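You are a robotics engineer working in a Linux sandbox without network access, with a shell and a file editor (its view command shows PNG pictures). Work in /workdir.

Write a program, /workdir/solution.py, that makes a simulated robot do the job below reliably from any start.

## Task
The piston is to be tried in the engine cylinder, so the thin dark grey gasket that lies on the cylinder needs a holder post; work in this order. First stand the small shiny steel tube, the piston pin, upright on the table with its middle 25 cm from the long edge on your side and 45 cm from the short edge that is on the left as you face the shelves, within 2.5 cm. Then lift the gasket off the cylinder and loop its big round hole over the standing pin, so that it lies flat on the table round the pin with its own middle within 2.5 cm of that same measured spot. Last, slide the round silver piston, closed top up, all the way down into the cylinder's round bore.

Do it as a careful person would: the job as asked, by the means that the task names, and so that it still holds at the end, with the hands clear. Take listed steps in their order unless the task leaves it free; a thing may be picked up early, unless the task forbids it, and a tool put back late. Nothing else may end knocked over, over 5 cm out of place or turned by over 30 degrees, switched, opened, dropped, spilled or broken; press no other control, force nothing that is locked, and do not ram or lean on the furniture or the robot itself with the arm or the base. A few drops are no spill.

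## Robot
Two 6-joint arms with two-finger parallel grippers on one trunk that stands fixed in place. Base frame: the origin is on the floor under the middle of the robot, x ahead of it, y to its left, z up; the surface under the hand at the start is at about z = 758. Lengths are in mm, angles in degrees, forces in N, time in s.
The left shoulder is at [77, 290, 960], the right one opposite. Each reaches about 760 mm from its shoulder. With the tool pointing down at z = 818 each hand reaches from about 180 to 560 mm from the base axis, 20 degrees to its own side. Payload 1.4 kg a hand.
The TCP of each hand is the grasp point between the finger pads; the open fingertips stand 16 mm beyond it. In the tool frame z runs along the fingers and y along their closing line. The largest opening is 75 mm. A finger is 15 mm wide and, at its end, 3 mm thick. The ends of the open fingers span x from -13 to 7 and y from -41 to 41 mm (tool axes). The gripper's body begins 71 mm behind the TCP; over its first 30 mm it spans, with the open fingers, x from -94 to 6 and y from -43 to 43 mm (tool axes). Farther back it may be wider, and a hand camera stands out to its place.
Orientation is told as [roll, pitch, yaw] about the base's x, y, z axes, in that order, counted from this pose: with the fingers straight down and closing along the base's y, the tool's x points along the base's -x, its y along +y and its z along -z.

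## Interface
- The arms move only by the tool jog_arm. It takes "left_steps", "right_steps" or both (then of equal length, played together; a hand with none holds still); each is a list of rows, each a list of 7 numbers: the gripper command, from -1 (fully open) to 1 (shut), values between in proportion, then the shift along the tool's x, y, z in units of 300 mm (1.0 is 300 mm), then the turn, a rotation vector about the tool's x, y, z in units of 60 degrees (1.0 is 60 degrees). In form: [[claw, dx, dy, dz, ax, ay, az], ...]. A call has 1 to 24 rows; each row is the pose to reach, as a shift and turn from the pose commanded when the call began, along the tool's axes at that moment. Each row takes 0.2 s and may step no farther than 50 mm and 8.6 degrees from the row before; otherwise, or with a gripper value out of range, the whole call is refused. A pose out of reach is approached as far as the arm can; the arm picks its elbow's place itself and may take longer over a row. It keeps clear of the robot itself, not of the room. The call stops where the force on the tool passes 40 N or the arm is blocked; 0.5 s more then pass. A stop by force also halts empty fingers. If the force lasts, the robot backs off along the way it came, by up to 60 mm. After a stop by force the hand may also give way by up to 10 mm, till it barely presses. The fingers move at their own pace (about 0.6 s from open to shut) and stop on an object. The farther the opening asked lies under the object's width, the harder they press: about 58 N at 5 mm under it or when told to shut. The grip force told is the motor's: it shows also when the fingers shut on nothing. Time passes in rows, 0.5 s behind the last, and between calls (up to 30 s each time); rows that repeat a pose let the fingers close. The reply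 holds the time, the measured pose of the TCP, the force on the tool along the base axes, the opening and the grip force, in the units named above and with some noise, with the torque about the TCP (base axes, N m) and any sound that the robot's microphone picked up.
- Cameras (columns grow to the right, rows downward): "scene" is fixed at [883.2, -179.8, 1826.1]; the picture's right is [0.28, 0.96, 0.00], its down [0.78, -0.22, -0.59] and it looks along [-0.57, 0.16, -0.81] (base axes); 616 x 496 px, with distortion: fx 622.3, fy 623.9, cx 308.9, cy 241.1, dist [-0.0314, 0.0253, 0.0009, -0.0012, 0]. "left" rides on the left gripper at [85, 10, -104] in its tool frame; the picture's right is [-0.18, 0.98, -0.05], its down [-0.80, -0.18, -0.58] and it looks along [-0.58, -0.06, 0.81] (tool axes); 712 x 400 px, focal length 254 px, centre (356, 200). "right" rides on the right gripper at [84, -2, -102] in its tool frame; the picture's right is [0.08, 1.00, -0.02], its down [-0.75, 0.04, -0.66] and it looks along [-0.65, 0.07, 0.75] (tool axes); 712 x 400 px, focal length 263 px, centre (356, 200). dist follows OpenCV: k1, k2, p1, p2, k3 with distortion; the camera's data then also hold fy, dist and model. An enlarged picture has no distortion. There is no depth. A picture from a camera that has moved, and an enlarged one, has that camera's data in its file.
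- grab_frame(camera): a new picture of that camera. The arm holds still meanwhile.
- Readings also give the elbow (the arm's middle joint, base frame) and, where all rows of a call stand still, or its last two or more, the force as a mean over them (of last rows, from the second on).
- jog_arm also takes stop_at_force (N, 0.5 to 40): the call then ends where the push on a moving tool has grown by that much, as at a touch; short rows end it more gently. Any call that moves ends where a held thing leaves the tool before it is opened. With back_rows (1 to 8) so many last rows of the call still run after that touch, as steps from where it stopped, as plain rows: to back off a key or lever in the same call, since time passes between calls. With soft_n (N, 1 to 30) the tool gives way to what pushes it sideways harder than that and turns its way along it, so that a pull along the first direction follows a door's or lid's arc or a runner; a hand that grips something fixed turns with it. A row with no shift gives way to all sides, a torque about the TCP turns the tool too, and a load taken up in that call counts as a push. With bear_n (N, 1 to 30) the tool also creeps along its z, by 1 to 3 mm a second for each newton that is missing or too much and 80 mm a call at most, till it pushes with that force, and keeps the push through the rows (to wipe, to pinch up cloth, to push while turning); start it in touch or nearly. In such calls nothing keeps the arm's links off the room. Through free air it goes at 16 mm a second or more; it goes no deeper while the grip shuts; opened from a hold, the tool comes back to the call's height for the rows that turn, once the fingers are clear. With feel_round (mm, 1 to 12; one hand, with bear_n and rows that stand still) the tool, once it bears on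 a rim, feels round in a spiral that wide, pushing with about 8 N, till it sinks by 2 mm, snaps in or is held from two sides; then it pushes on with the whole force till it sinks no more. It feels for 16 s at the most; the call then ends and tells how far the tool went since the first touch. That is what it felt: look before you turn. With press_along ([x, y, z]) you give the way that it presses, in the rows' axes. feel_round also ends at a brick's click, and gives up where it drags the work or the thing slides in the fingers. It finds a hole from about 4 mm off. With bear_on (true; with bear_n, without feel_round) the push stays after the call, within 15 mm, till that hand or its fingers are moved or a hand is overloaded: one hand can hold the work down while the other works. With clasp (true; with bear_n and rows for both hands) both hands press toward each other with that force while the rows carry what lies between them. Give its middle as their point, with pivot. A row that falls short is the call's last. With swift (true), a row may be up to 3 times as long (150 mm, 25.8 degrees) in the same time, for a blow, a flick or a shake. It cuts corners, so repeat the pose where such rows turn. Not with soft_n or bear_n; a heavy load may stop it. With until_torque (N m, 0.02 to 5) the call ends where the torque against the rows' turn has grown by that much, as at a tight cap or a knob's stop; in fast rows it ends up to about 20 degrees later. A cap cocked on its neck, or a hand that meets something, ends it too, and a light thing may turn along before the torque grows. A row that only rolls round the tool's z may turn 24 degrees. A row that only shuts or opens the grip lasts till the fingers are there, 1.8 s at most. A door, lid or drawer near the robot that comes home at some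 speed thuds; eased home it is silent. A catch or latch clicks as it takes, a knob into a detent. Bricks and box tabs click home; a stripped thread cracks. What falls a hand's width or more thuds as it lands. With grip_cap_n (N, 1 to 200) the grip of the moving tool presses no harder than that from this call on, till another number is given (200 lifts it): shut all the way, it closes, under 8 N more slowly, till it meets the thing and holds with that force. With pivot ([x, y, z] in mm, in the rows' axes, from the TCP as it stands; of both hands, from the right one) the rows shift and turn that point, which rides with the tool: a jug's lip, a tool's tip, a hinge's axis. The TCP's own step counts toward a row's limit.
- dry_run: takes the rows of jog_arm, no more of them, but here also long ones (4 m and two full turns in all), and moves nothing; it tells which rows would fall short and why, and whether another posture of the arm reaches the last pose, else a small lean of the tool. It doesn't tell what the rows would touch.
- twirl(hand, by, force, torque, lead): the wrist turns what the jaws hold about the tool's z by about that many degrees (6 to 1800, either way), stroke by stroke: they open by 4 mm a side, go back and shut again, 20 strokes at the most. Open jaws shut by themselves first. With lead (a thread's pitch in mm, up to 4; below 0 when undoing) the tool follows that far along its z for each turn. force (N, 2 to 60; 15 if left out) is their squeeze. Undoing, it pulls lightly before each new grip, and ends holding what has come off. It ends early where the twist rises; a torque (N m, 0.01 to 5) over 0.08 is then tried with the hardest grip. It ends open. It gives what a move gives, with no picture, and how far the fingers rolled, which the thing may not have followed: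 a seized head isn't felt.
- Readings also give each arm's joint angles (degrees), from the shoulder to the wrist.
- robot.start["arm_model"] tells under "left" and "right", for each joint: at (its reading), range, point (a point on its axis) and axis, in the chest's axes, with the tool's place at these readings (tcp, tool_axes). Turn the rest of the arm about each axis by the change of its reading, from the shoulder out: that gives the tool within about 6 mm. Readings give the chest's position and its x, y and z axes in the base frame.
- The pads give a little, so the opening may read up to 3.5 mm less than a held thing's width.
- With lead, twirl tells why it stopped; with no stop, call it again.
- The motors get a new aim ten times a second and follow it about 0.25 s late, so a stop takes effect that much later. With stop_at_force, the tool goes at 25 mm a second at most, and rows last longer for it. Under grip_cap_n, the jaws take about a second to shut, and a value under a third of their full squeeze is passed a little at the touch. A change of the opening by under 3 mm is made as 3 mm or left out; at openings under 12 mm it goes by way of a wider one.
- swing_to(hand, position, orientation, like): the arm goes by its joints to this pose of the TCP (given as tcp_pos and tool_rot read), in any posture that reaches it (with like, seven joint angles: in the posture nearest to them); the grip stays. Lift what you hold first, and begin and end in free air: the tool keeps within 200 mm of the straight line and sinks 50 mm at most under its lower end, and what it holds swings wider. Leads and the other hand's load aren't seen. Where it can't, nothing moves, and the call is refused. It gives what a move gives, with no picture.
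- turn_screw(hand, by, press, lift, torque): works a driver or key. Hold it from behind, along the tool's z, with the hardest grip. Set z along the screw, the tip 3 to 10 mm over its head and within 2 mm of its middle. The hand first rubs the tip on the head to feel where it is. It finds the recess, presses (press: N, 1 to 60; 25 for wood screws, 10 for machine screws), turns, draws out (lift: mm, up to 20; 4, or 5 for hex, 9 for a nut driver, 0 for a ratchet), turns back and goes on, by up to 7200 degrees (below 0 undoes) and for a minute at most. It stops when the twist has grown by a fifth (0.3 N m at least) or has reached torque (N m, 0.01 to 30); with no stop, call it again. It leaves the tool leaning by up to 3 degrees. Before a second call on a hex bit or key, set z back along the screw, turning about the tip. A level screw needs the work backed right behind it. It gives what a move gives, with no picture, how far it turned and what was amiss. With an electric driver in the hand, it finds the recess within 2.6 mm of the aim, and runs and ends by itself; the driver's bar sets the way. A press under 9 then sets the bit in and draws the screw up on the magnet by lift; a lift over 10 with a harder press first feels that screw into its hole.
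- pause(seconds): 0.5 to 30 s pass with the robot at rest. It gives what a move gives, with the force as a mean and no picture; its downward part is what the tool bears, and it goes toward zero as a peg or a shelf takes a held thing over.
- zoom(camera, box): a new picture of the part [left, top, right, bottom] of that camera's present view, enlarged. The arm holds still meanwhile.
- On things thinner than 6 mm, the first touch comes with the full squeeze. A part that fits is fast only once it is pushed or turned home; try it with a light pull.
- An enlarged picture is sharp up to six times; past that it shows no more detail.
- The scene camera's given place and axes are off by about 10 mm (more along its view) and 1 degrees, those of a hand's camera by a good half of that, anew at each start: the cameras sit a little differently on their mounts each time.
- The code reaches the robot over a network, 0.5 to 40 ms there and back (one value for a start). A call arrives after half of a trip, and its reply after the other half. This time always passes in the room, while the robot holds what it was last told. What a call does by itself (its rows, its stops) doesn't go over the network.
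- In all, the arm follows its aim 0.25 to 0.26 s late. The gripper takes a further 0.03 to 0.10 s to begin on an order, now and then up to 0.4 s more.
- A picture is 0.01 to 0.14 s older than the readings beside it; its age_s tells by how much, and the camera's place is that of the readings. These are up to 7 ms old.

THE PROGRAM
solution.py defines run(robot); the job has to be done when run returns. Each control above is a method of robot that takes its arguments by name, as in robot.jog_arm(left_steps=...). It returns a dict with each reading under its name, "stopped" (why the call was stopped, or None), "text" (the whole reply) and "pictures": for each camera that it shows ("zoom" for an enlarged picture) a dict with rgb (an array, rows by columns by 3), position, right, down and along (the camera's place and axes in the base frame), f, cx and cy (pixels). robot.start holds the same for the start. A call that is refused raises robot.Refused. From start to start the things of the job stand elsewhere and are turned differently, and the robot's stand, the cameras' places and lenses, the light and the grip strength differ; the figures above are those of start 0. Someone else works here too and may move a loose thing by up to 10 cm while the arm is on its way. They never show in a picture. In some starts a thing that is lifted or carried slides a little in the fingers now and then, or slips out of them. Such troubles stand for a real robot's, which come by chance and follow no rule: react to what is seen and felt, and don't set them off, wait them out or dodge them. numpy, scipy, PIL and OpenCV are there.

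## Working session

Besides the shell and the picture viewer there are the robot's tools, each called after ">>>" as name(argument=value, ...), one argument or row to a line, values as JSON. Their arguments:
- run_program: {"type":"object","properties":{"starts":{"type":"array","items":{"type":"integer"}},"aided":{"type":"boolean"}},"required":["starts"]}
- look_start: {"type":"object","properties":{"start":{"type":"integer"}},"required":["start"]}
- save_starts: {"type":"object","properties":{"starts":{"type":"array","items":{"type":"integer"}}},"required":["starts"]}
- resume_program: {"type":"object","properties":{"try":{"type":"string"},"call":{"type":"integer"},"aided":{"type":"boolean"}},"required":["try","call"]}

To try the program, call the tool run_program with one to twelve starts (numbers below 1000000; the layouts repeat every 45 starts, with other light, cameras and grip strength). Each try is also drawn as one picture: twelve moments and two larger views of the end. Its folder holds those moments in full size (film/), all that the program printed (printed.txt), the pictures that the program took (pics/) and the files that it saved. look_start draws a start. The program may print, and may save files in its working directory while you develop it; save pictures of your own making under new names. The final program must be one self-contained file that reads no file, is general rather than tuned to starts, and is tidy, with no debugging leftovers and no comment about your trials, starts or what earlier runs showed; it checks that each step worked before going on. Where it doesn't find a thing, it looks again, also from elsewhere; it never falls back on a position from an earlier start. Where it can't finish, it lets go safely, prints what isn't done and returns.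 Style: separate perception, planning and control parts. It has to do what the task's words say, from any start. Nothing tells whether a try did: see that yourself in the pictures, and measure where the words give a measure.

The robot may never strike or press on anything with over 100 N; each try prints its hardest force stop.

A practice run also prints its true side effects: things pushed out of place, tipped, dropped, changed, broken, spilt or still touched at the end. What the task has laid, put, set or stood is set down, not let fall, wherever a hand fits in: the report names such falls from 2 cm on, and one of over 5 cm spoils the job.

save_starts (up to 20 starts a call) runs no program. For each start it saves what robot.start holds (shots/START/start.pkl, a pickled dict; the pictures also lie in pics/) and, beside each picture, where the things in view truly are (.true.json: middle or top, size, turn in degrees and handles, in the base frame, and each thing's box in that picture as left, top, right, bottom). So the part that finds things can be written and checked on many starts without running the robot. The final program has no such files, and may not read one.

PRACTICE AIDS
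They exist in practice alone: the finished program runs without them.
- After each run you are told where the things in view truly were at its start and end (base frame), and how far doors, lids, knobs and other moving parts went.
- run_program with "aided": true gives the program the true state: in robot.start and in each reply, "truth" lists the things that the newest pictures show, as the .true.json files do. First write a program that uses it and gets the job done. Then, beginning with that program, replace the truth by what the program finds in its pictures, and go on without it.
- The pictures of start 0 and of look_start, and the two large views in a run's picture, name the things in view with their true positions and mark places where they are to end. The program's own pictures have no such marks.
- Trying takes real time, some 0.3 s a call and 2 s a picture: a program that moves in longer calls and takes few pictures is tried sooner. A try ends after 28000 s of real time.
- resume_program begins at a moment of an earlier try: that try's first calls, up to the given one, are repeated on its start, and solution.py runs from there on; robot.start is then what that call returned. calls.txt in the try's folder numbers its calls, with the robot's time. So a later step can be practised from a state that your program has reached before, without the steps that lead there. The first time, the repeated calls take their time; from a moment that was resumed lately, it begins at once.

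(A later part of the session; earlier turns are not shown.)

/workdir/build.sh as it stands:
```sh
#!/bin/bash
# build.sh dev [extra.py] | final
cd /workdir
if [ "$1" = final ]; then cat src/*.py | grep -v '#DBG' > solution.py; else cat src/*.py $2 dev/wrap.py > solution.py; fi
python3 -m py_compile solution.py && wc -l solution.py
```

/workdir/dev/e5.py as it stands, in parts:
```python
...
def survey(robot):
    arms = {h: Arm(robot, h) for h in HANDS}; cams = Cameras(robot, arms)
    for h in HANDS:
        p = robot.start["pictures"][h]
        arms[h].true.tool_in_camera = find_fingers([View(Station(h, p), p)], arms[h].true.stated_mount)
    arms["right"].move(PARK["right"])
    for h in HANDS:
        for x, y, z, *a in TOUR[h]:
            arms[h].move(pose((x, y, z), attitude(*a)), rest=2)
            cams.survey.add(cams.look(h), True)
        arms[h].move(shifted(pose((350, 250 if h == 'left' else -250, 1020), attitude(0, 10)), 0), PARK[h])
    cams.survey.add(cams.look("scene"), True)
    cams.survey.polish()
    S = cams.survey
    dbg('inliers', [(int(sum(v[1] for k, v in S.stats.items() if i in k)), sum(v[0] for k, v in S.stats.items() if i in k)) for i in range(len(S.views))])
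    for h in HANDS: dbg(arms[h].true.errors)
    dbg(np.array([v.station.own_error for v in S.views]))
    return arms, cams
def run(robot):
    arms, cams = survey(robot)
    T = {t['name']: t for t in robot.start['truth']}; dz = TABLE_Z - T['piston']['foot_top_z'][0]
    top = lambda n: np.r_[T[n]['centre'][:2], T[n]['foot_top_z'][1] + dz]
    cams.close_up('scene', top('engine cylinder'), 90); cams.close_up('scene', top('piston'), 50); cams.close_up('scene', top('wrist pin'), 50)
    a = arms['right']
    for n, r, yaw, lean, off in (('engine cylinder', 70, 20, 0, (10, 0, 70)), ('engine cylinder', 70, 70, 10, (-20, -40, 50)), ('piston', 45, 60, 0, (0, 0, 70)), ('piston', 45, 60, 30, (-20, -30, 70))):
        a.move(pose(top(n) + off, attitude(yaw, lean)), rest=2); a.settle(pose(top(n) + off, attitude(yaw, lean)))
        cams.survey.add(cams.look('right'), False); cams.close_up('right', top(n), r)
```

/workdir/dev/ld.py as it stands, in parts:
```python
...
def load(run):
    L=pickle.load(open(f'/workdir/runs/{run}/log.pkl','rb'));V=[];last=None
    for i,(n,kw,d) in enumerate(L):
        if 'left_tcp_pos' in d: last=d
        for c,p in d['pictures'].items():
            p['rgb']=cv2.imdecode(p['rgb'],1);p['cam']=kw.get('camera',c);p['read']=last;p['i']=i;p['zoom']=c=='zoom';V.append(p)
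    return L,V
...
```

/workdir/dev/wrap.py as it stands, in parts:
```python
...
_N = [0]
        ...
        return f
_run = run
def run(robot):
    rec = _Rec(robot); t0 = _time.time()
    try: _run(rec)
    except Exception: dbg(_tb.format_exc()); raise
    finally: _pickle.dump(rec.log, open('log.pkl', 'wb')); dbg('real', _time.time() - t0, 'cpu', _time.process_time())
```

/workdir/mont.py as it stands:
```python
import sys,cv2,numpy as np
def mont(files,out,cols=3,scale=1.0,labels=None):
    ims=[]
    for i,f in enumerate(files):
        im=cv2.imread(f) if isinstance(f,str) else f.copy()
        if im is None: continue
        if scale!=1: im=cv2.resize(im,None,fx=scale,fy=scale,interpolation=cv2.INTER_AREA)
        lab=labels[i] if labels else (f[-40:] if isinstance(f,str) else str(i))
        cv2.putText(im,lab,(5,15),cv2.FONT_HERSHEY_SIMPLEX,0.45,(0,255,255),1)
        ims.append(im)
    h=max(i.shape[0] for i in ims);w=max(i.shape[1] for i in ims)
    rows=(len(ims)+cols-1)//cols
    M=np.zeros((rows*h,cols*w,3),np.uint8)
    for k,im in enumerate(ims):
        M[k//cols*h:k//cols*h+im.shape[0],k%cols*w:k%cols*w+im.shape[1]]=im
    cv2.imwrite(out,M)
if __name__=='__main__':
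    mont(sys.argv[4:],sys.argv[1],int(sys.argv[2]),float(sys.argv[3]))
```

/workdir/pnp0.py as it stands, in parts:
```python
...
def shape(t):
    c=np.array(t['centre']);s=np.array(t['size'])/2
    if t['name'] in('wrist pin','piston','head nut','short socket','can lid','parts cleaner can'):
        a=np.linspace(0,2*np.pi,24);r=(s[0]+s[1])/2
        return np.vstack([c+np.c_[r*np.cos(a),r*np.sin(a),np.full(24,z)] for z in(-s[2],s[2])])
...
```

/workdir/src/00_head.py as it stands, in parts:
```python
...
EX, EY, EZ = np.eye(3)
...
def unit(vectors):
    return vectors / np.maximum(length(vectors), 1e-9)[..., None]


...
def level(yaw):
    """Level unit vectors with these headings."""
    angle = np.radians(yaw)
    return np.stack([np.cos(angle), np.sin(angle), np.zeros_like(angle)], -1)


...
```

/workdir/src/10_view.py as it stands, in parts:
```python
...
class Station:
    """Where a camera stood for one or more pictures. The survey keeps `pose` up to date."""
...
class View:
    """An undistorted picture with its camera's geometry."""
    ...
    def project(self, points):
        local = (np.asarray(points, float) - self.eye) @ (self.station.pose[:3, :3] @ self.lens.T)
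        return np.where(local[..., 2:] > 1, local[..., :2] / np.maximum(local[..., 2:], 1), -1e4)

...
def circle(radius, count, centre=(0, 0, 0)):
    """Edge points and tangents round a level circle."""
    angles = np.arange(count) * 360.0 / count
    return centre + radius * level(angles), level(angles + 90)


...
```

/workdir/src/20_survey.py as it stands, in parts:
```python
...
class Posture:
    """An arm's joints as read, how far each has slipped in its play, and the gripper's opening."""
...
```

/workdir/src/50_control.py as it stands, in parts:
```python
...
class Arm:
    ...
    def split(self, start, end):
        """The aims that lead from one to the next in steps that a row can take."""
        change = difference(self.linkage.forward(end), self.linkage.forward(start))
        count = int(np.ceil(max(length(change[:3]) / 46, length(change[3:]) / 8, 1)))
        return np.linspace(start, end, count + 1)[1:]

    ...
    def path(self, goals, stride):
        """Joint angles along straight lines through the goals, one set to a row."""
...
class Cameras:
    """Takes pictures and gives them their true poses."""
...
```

View /workdir/v/a.png

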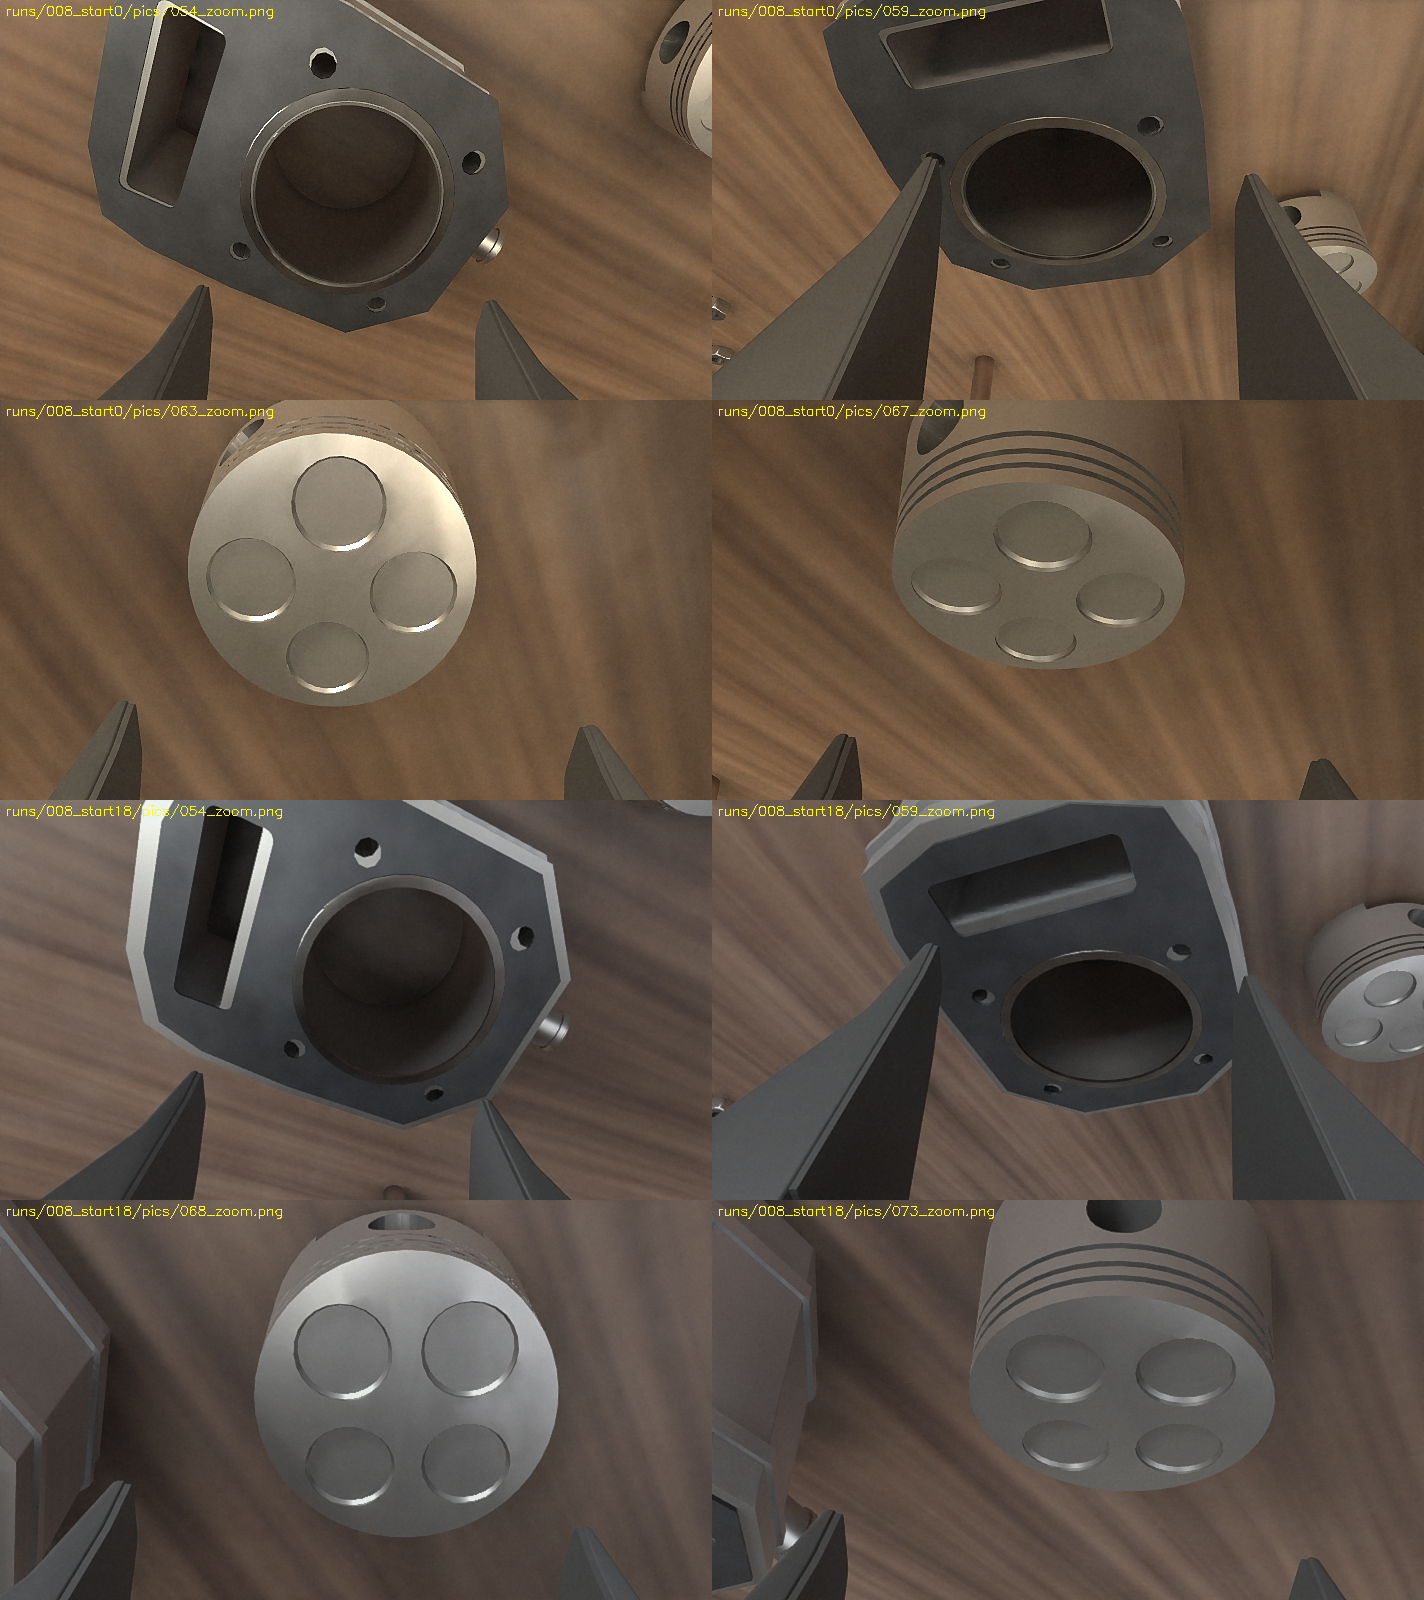

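View /workdir/v/b.png

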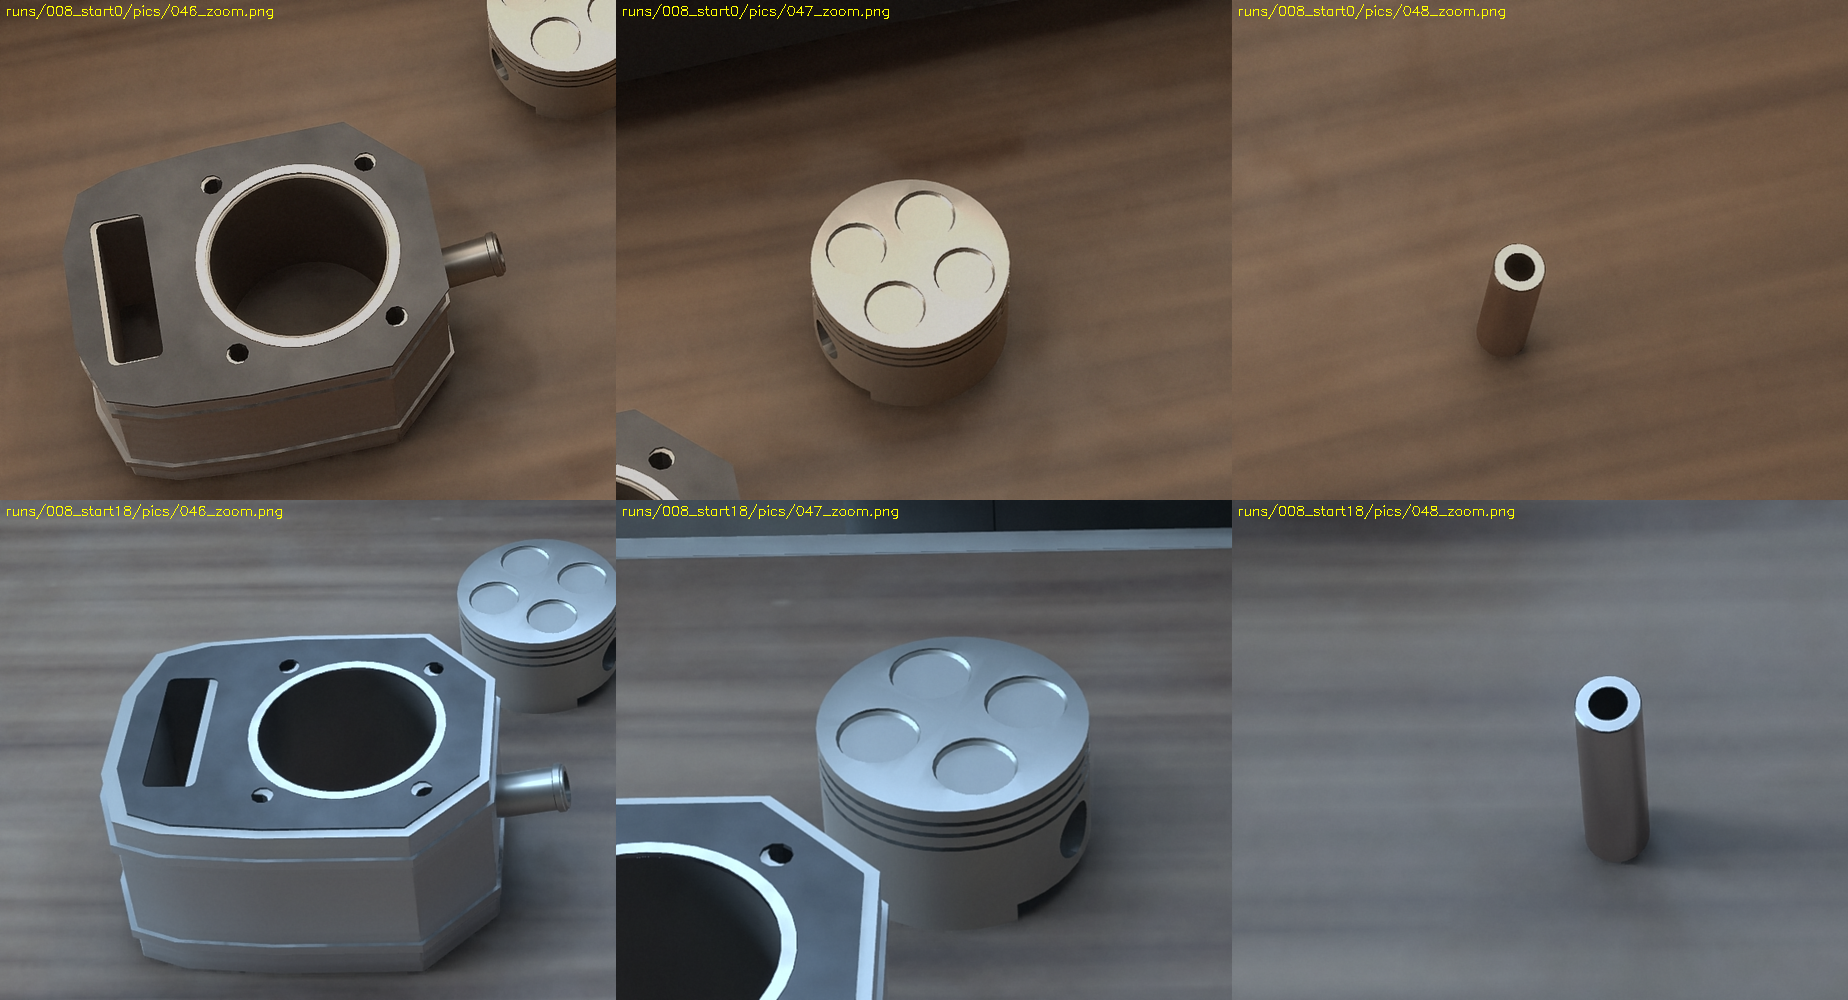

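```bash
cd /workdir && df -h . | tail -1 && du -sh runs && cat > dev/rp.py <<'E'
import sys,pickle,glob,os,time,json
sys.path.insert(0,'/workdir'); os.chdir('/workdir')
from mont import mont
for f in sorted(glob.glob('/workdir/src/*.py')): exec(compile(open(f).read(),f,'exec'))
QUIET=[True]
def dbg(*a):
    if not QUIET[0]: print(*[round(float(x), 2) if isinstance(x, (float, np.floating)) else x for x in a])
np.set_printoptions(precision=2,suppress=True,linewidth=200)
def loadlog(run):
    L=pickle.load(open(f'runs/{run}/log.pkl','rb'))
    files=sorted(glob.glob(f'runs/{run}/pics/*.png'),key=lambda f:int(os.path.basename(f).split('_')[0])); rest=iter([f for f in files if '/000_' not in f])
    for i,(n,kw,d) in enumerate(L):
        for c,p in d['pictures'].items(): p['file']=f'runs/{run}/pics/000_{c}.png' if i==0 else next(rest)
    return L
def withrgb(d):
    for p in d['pictures'].values(): p['rgb']=cv2.imread(p['file'])[...,::-1].copy()
    return d
class Replay:
    class Refused(Exception): pass
    def __init__(s,run): s.L=loadlog(run); s.i=0; s.start=withrgb(s.L[0][2])
    def __getattr__(s,name):
        def f(**kw):
            s.i+=1; n,k,d=s.L[s.i]; assert n==name,(s.i,n,name); return withrgb(d)
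        return f
def rect(view,O,U,W,u0,u1,w0,w1,res,grid=10,gamma=.7):
    a,b=np.meshgrid(np.arange(u0,u1,res),np.arange(w0,w1,res))
    u=view.project(np.array(O)+a[...,None]*U+b[...,None]*W).astype(np.float32)
    im=cv2.remap(view.rgb,u[...,0],u[...,1],cv2.INTER_CUBIC)[...,::-1].copy()
    im=(255*(im/255.)**gamma).astype(np.uint8)
    if grid:
        o=im.copy()
        for g in range(int(np.ceil(u0/grid))*grid,int(u1),grid): x=int(round((g-u0)/res));cv2.line(o,(x,0),(x,9999),(0,255,0));cv2.putText(im,str(g),(x+1,im.shape[0]-4),0,.35,(0,255,255))
        for g in range(int(np.ceil(w0/grid))*grid,int(w1),grid): x=int(round((g-w0)/res));cv2.line(o,(0,x),(9999,x),(0,255,0));cv2.putText(im,str(g),(1,x-1),0,.35,(0,255,255))
        im=cv2.addWeighted(im,.8,o,.2,0)
    return im
def overlay(view,*sets,gamma=.8):
    im=(255*(view.rgb[...,::-1]/255.)**gamma).astype(np.uint8); im[view.free==0]//=2
    for pts,col in zip(sets,[(0,255,0),(0,0,255),(255,255,0),(255,0,255),(0,255,255)]*5):
        for u in view.project(np.array(pts).reshape(-1,3)):
            if abs(u).max()<3000: cv2.circle(im,tuple(int(x) for x in (u*16).round()),16,col,-1,cv2.LINE_AA,4)
    return im
def loadviews(run):
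    out=[]; L=loadlog(run)
    for d in pickle.load(open(f'runs/{run}/views.pkl','rb')):
        pics=withrgb(L[d['call']][2])['pictures']; p=pics.get('zoom') or pics[d['camera']]
        st=Station(d['camera'],p,Posture(*d['posture']) if d['posture'] else None); st.pose=d['pose']; v=View(st,p); del p['rgb']
        v.free=cv2.imdecode(d['free'],0); v.call=d['call']; v.zoom='zoom' in pics; v.file=p['file']; v.tool=d['tool']; v.truth={t['name']:t for t in L[d['call']][2].get('truth',[])}; out.append(v)
    return out
def runs(n): return [os.path.basename(r) for r in sorted(glob.glob(f'runs/{n:03d}_*'),key=lambda r:int(r.split('start')[1]))]
E
cat > dev/t.py <<'E'
exec(open('/workdir/dev/rp.py').read()); exec(open('dev/e5.py').read())
V=[]; o=Cameras.view
def view(s,c,p): v=o(s,c,p); V.append(v); return v
Cameras.view=view
for r in ('008_start0','008_start18'):
    V.clear(); rb=Replay(r); run(rb)
    for v in V: v.__dict__.pop('tone',None)
    pickle.dump((V,rb.start['truth']),open(f'v/{r}.pkl','wb'))
E
time python3 dev/t.py
cat > dev/t.py <<'E'
exec(open('/workdir/dev/rp.py').read())
ims=[]
for r in ('008_start0','008_start18'):
    V,T=pickle.load(open(f'v/{r}.pkl','rb')); T={t['name']:t for t in T}; dz=760-T['piston']['foot_top_z'][0]
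    g=T['steel head gasket']; print(g,T['engine cylinder'],T['piston'],T['wrist pin']); U=level(g['yaw']); W=level(g['yaw']+90)
    O=np.array(g['centre'])+(dz+.5)*EZ-15*U
    for v in (V[17],V[21]): ims.append(rect(v,O,U,W,-80,100,-65,65,.2))
mont(ims,'v/a.png',2)
E
python3 dev/t.py
```

```text
/dev/vda        252G  2.0G   80G   3% /
255M	runs
{'name': 'steel head gasket', 'centre': [354.0, -162.0, 825.0], 'size': [135.0, 103.0, 1.0], 'yaw': -92.0, 'tilt': 0, 'foot_top_z': [824.0, 826.0]} {'name': 'engine cylinder', 'centre': [354.0, -150.0, 791.0], 'size': [154.0, 104.0, 67.0], 'yaw': -92.0, 'tilt': 0, 'foot_top_z': [757.0, 824.0]} {'name': 'piston', 'centre': [257.0, -20.0, 776.0], 'size': [64.0, 64.0, 38.0], 'yaw': -75.0, 'tilt': 0, 'foot_top_z': [758.0, 795.0]} {'name': 'wrist pin', 'centre': [491.0, 84.0, 782.0], 'size': [15.0, 14.0, 49.0], 'yaw': 175.0, 'tilt': 0, 'foot_top_z': [757.0, 806.0]}
{'name': 'steel head gasket', 'centre': [409.0, -90.0, 823.0], 'size': [131.0, 100.0, 1.0], 'yaw': -86.0, 'tilt': 0, 'foot_top_z': [822.0, 823.0]} {'name': 'engine cylinder', 'centre': [408.0, -79.0, 786.0], 'size': [165.0, 111.0, 71.0], 'yaw': -86.0, 'tilt': 0, 'foot_top_z': [751.0, 822.0]} {'name': 'piston', 'centre': [287.0, -17.0, 771.0], 'size': [68.0, 68.0, 40.0], 'yaw': -113.0, 'tilt': 0, 'foot_top_z': [751.0, 791.0]} {'name': 'wrist pin', 'centre': [549.0, 2.0, 774.0], 'size': [14.0, 13.0, 45.0], 'yaw': 68.0, 'tilt': 0, 'foot_top_z': [751.0, 796.0]}
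real	0m30.062s
user	0m37.307s
sys	0m0.654s
```

View /workdir/v/a.png

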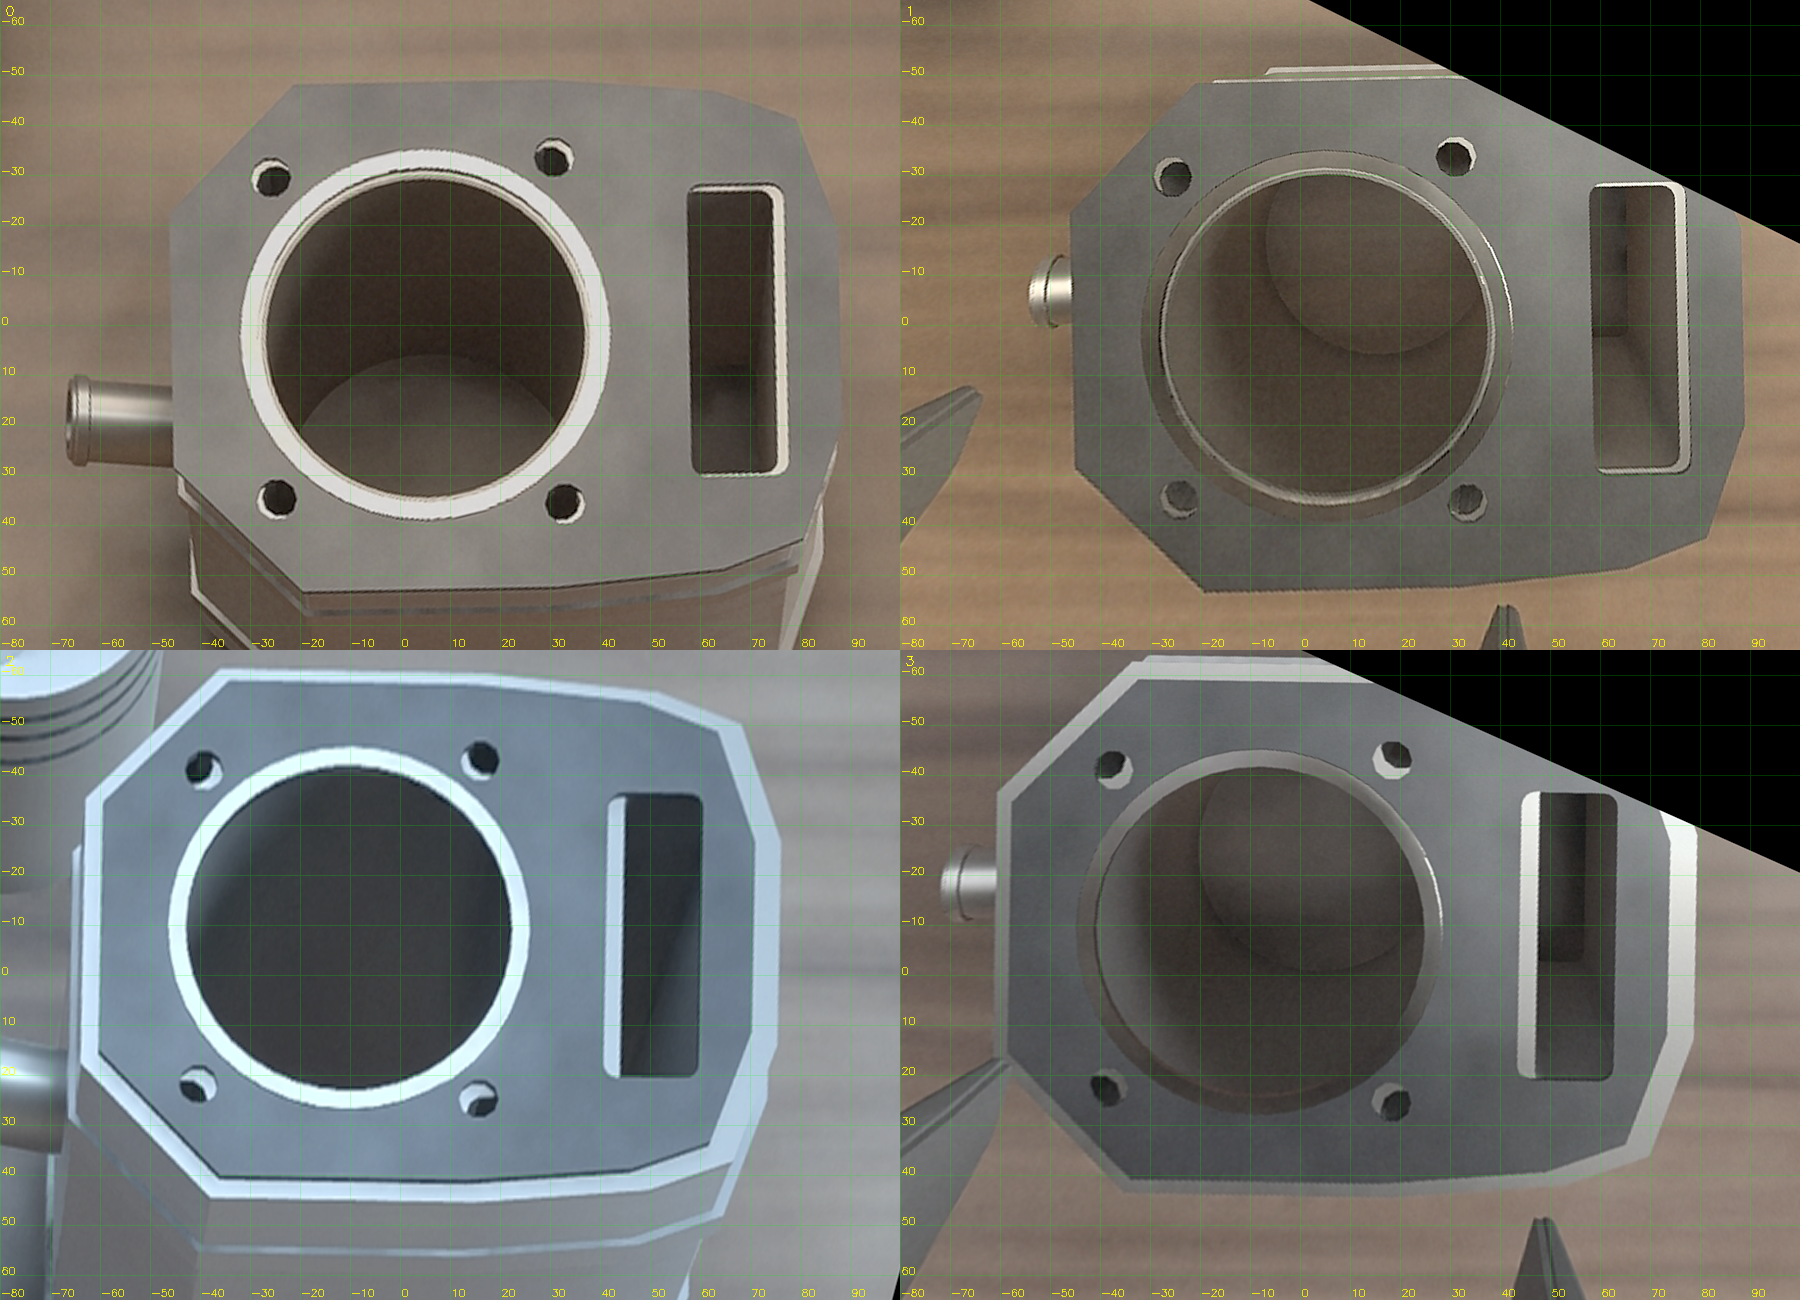

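```bash
cd /workdir && cat > dev/t.py <<'E'
exec(open('/workdir/dev/rp.py').read())
ims=[]
for r in ('008_start0','008_start18'):
    V,T=pickle.load(open(f'v/{r}.pkl','rb')); T={t['name']:t for t in T}; dz=760-T['piston']['foot_top_z'][0]
    g=T['piston']; U=level(g['yaw']); W=level(g['yaw']+90)
    off=np.array([2,-5,0]) if r[-1]=='0' else np.array([-10,9,0])
    O=np.r_[g['centre'][:2],g['foot_top_z'][1]+dz]+off
    for v in (V[18],V[25]): ims.append(rect(v,O,U,W,-45,45,-45,45,.15))
    g=T['wrist pin']; O=np.r_[g['centre'][:2],g['foot_top_z'][1]+dz]+off
    v=V[19]; s=unit((O-v.eye)*[1,1,0]); print(O,v.eye)
    ims.append(rect(v,O,np.cross(s,EZ),-EZ,-36,36,-15,57,.12))
mont(ims,'v/a.png',3)
E
python3 dev/t.py
```

```text
[493.  79. 808.] [ 880.43 -185.41 1814.25]
[539.  11. 805.] [ 913.75   84.38 1334.99]
```

View /workdir/v/a.png

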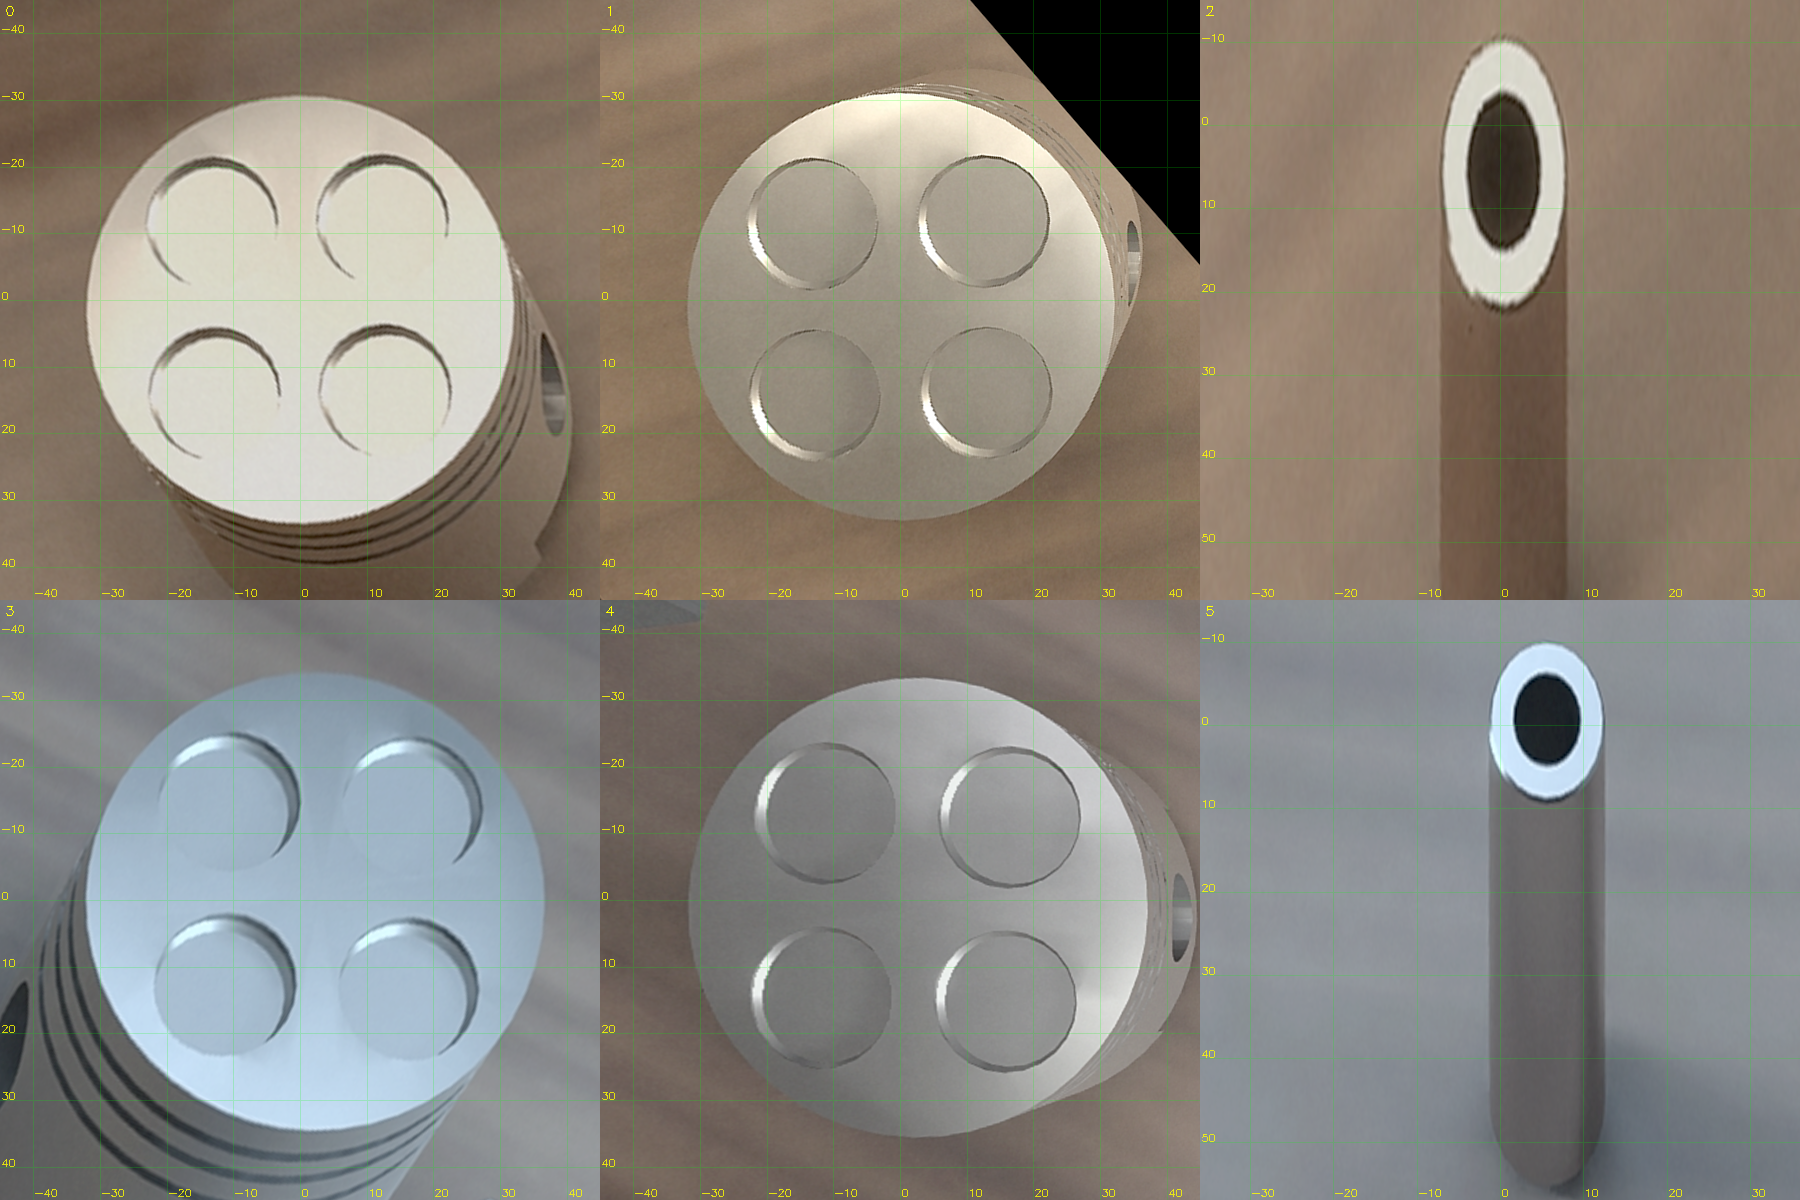

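```bash
cd /workdir && python3 - <<'E'
s=open('dev/wrap.py').read()
s=s.replace('''_run = run
''','''_V = []; _view = Cameras.view
def _v(s, c, p):
    v = _view(s, c, p); _V.append((_N[0], v.station, v.free, s.arms[c].true if c != 'scene' else None)); return v
Cameras.view = _v
def _dump():
    _pickle.dump([dict(call=n, camera=st.camera, pose=st.pose, free=cv2.imencode('.png', fr)[1], tool=st.pose @ ta.tool_in_camera if ta else None,
                       posture=(st.posture.joints, st.posture.play, st.posture.opening) if st.posture else None) for n, st, fr, ta in _V], open('views.pkl', 'wb'))
_run = run
''').replace("finally: _pickle","finally: _dump(); _pickle")
open('dev/wrap.py','w').write(s)
s=open('dev/e5.py').read()
s=s[:s.index('def run(robot)')]+'''def run(robot):
    arms, cams = survey(robot)
    for x in (0, 154, 308):
        for y in (0, 124, 248): cams.view('scene', robot.zoom(camera='scene', box=[x, y, x + 308, y + 248])['pictures']['zoom'])
'''
open('dev/e6.py','w').write(s)
E
./build.sh dev dev/e6.py; python3 - <<'E'
import json,pickle,numpy as np
for n in range(30):
    st=pickle.load(open(f'/workdir/shots/{n}/start.pkl','rb')); p=st['pictures']['scene']
    try: T={t['name']:t for t in json.load(open(f'/workdir/shots/{n}/pics/000_scene.true.json'))['things']}
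    except Exception as e: print(n,p['rgb'].shape,p['position']); continue
    t=T.get('folding table top')
    s=''
    if t:
        a=np.radians(t['yaw']); L=-np.array([np.cos(a),np.sin(a)]); F=np.array([L[1],-L[0]]); s=np.round(np.array(t['top'][:2])+450*L-200*F)
    print(n,p['rgb'].shape[:2],round(p['f']),'spot',s,t and t['yaw'],*[(k[-4:],[int(x) for x in T[k]['centre'][:2]],'box' in T[k]) if k in T else None for k in('wrist pin','piston','engine cylinder')])
E
```

```text
837 solution.py
0 (496, 616) 622 spot [396. 115.] -92.0 (' pin', [491, 84], True) ('ston', [257, -20], True) ('nder', [354, -150], True)
1 (496, 616) 568 spot [444. 162.] -89.0 (' pin', [534, 172], True) ('ston', [221, -44], True) ('nder', [414, -105], True)
2 (496, 616) 641 spot [417. 228.] -87.0 (' pin', [601, 271], True) ('ston', [270, 47], True) ('nder', [495, -5], True)
3 (496, 616) 648 spot [496. 108.] -95.0 (' pin', [568, 140], True) ('ston', [274, -42], True) ('nder', [500, -163], True)
4 (496, 616) 641 spot [458. 129.] -96.0 (' pin', [728, 71], True) ('ston', [408, -41], True) ('nder', [572, -152], True)
5 (496, 616) 552 spot [457. 182.] -89.0 (' pin', [633, 35], True) ('ston', [433, -142], True) ('nder', [607, -84], True)
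6 (496, 616) 635 spot [453. 157.] -90.0 (' pin', [643, 97], True) ('ston', [272, -107], True) ('nder', [518, -75], True)
7 (496, 616) 643 spot  None (' pin', [559, 77], True) ('ston', [428, -216], True) ('nder', [495, -35], True)
8 (496, 616) 525 spot [476. 172.] -90.0 (' pin', [670, 195], True) ('ston', [435, -16], True) ('nder', [639, -96], True)
9 (496, 616) 597 spot [457. 179.] -94.0 (' pin', [518, 128], True) ('ston', [273, -184], True) ('nder', [451, -90], True)
10 (496, 616) 661 spot [417. 105.] -97.0 (' pin', [570, 122], True) ('ston', [413, -22], True) ('nder', [540, -181], True)
11 (496, 616) 641 spot [455. 248.] -83.0 (' pin', [675, 301], True) ('ston', [302, 98], True) ('nder', [548, 41], True)
12 (496, 616) 641 spot [473.  91.] -96.0 (' pin', [615, -74], True) ('ston', [368, -176], True) ('nder', [556, -187], True)
13 (496, 616) 648 spot [445. 215.] -89.0 (' pin', [607, 188], True) ('ston', [272, 44], True) ('nder', [513, -17], True)
14 (496, 616) 556 spot [405. 217.] -88.0 (' pin', [642, 228], True) ('ston', [364, -5], True) ('nder', [558, -46], True)
15 (496, 616) 622 spot [443.  96.] -95.0 (' pin', [466, -24], True) ('ston', [226, -102], True) ('nder', [430, -173], True)
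16 (496, 616) 550 spot [395. 178.] -87.0 (' pin', [550, 21], True) ('ston', [258, -123], True) ('nder', [408, -90], True)
17 (496, 616) 511 spot [466. 137.] -90.0 (' pin', [612, 130], True) ('ston', [371, -154], True) ('nder', [583, -131], True)
18 (496, 616) 556 spot [406. 188.] -86.0 (' pin', [549, 2], True) ('ston', [287, -17], True) ('nder', [408, -79], True)
19 (496, 616) 532 spot [479. 193.] -90.0 (' pin', [536, 105], True) ('ston', [252, 3], True) ('nder', [543, -18], True)
20 (496, 616) 620 spot [450. 224.] -84.0 (' pin', [461, 62], True) ('ston', [313, -93], True) ('nder', [487, -42], True)
21 (496, 616, 3) [ 759.5  112.3 1394.2]
22 (496, 616) 551 spot [424. 141.] -91.0 (' pin', [699, 123], True) ('ston', [413, -18], True) ('nder', [524, -128], True)
23 (496, 616) 543 spot [453. 251.] -84.0 (' pin', [706, 200], True) ('ston', [392, 121], True) ('nder', [517, -12], True)
24 (496, 616) 554 spot [498. 129.] -84.0 (' pin', [556, -6], True) ('ston', [308, -152], True) ('nder', [626, -128], True)
25 (496, 616) 582 spot [426. 216.] -86.0 (' pin', [455, 119], True) ('ston', [297, -134], True) ('nder', [508, -6], True)
26 (496, 616) 504 spot [443. 234.] -85.0 (' pin', [626, 93], True) ('ston', [311, -20], True) ('nder', [574, -25], True)
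27 (496, 616) 641 spot [374. 195.] -48.0 (' pin', [433, 128], True) ('ston', [481, -226], True) ('nder', [515, -41], True)
28 (496, 616) 641 spot [386. 224.] -85.0 (' pin', [488, 178], True) ('ston', [240, -85], True) ('nder', [356, -48], True)
29 (496, 616) 580 spot [486.  90.] -95.0 (' pin', [736, 45], True) ('ston', [429, -69], True) ('nder', [603, -190], True)
```

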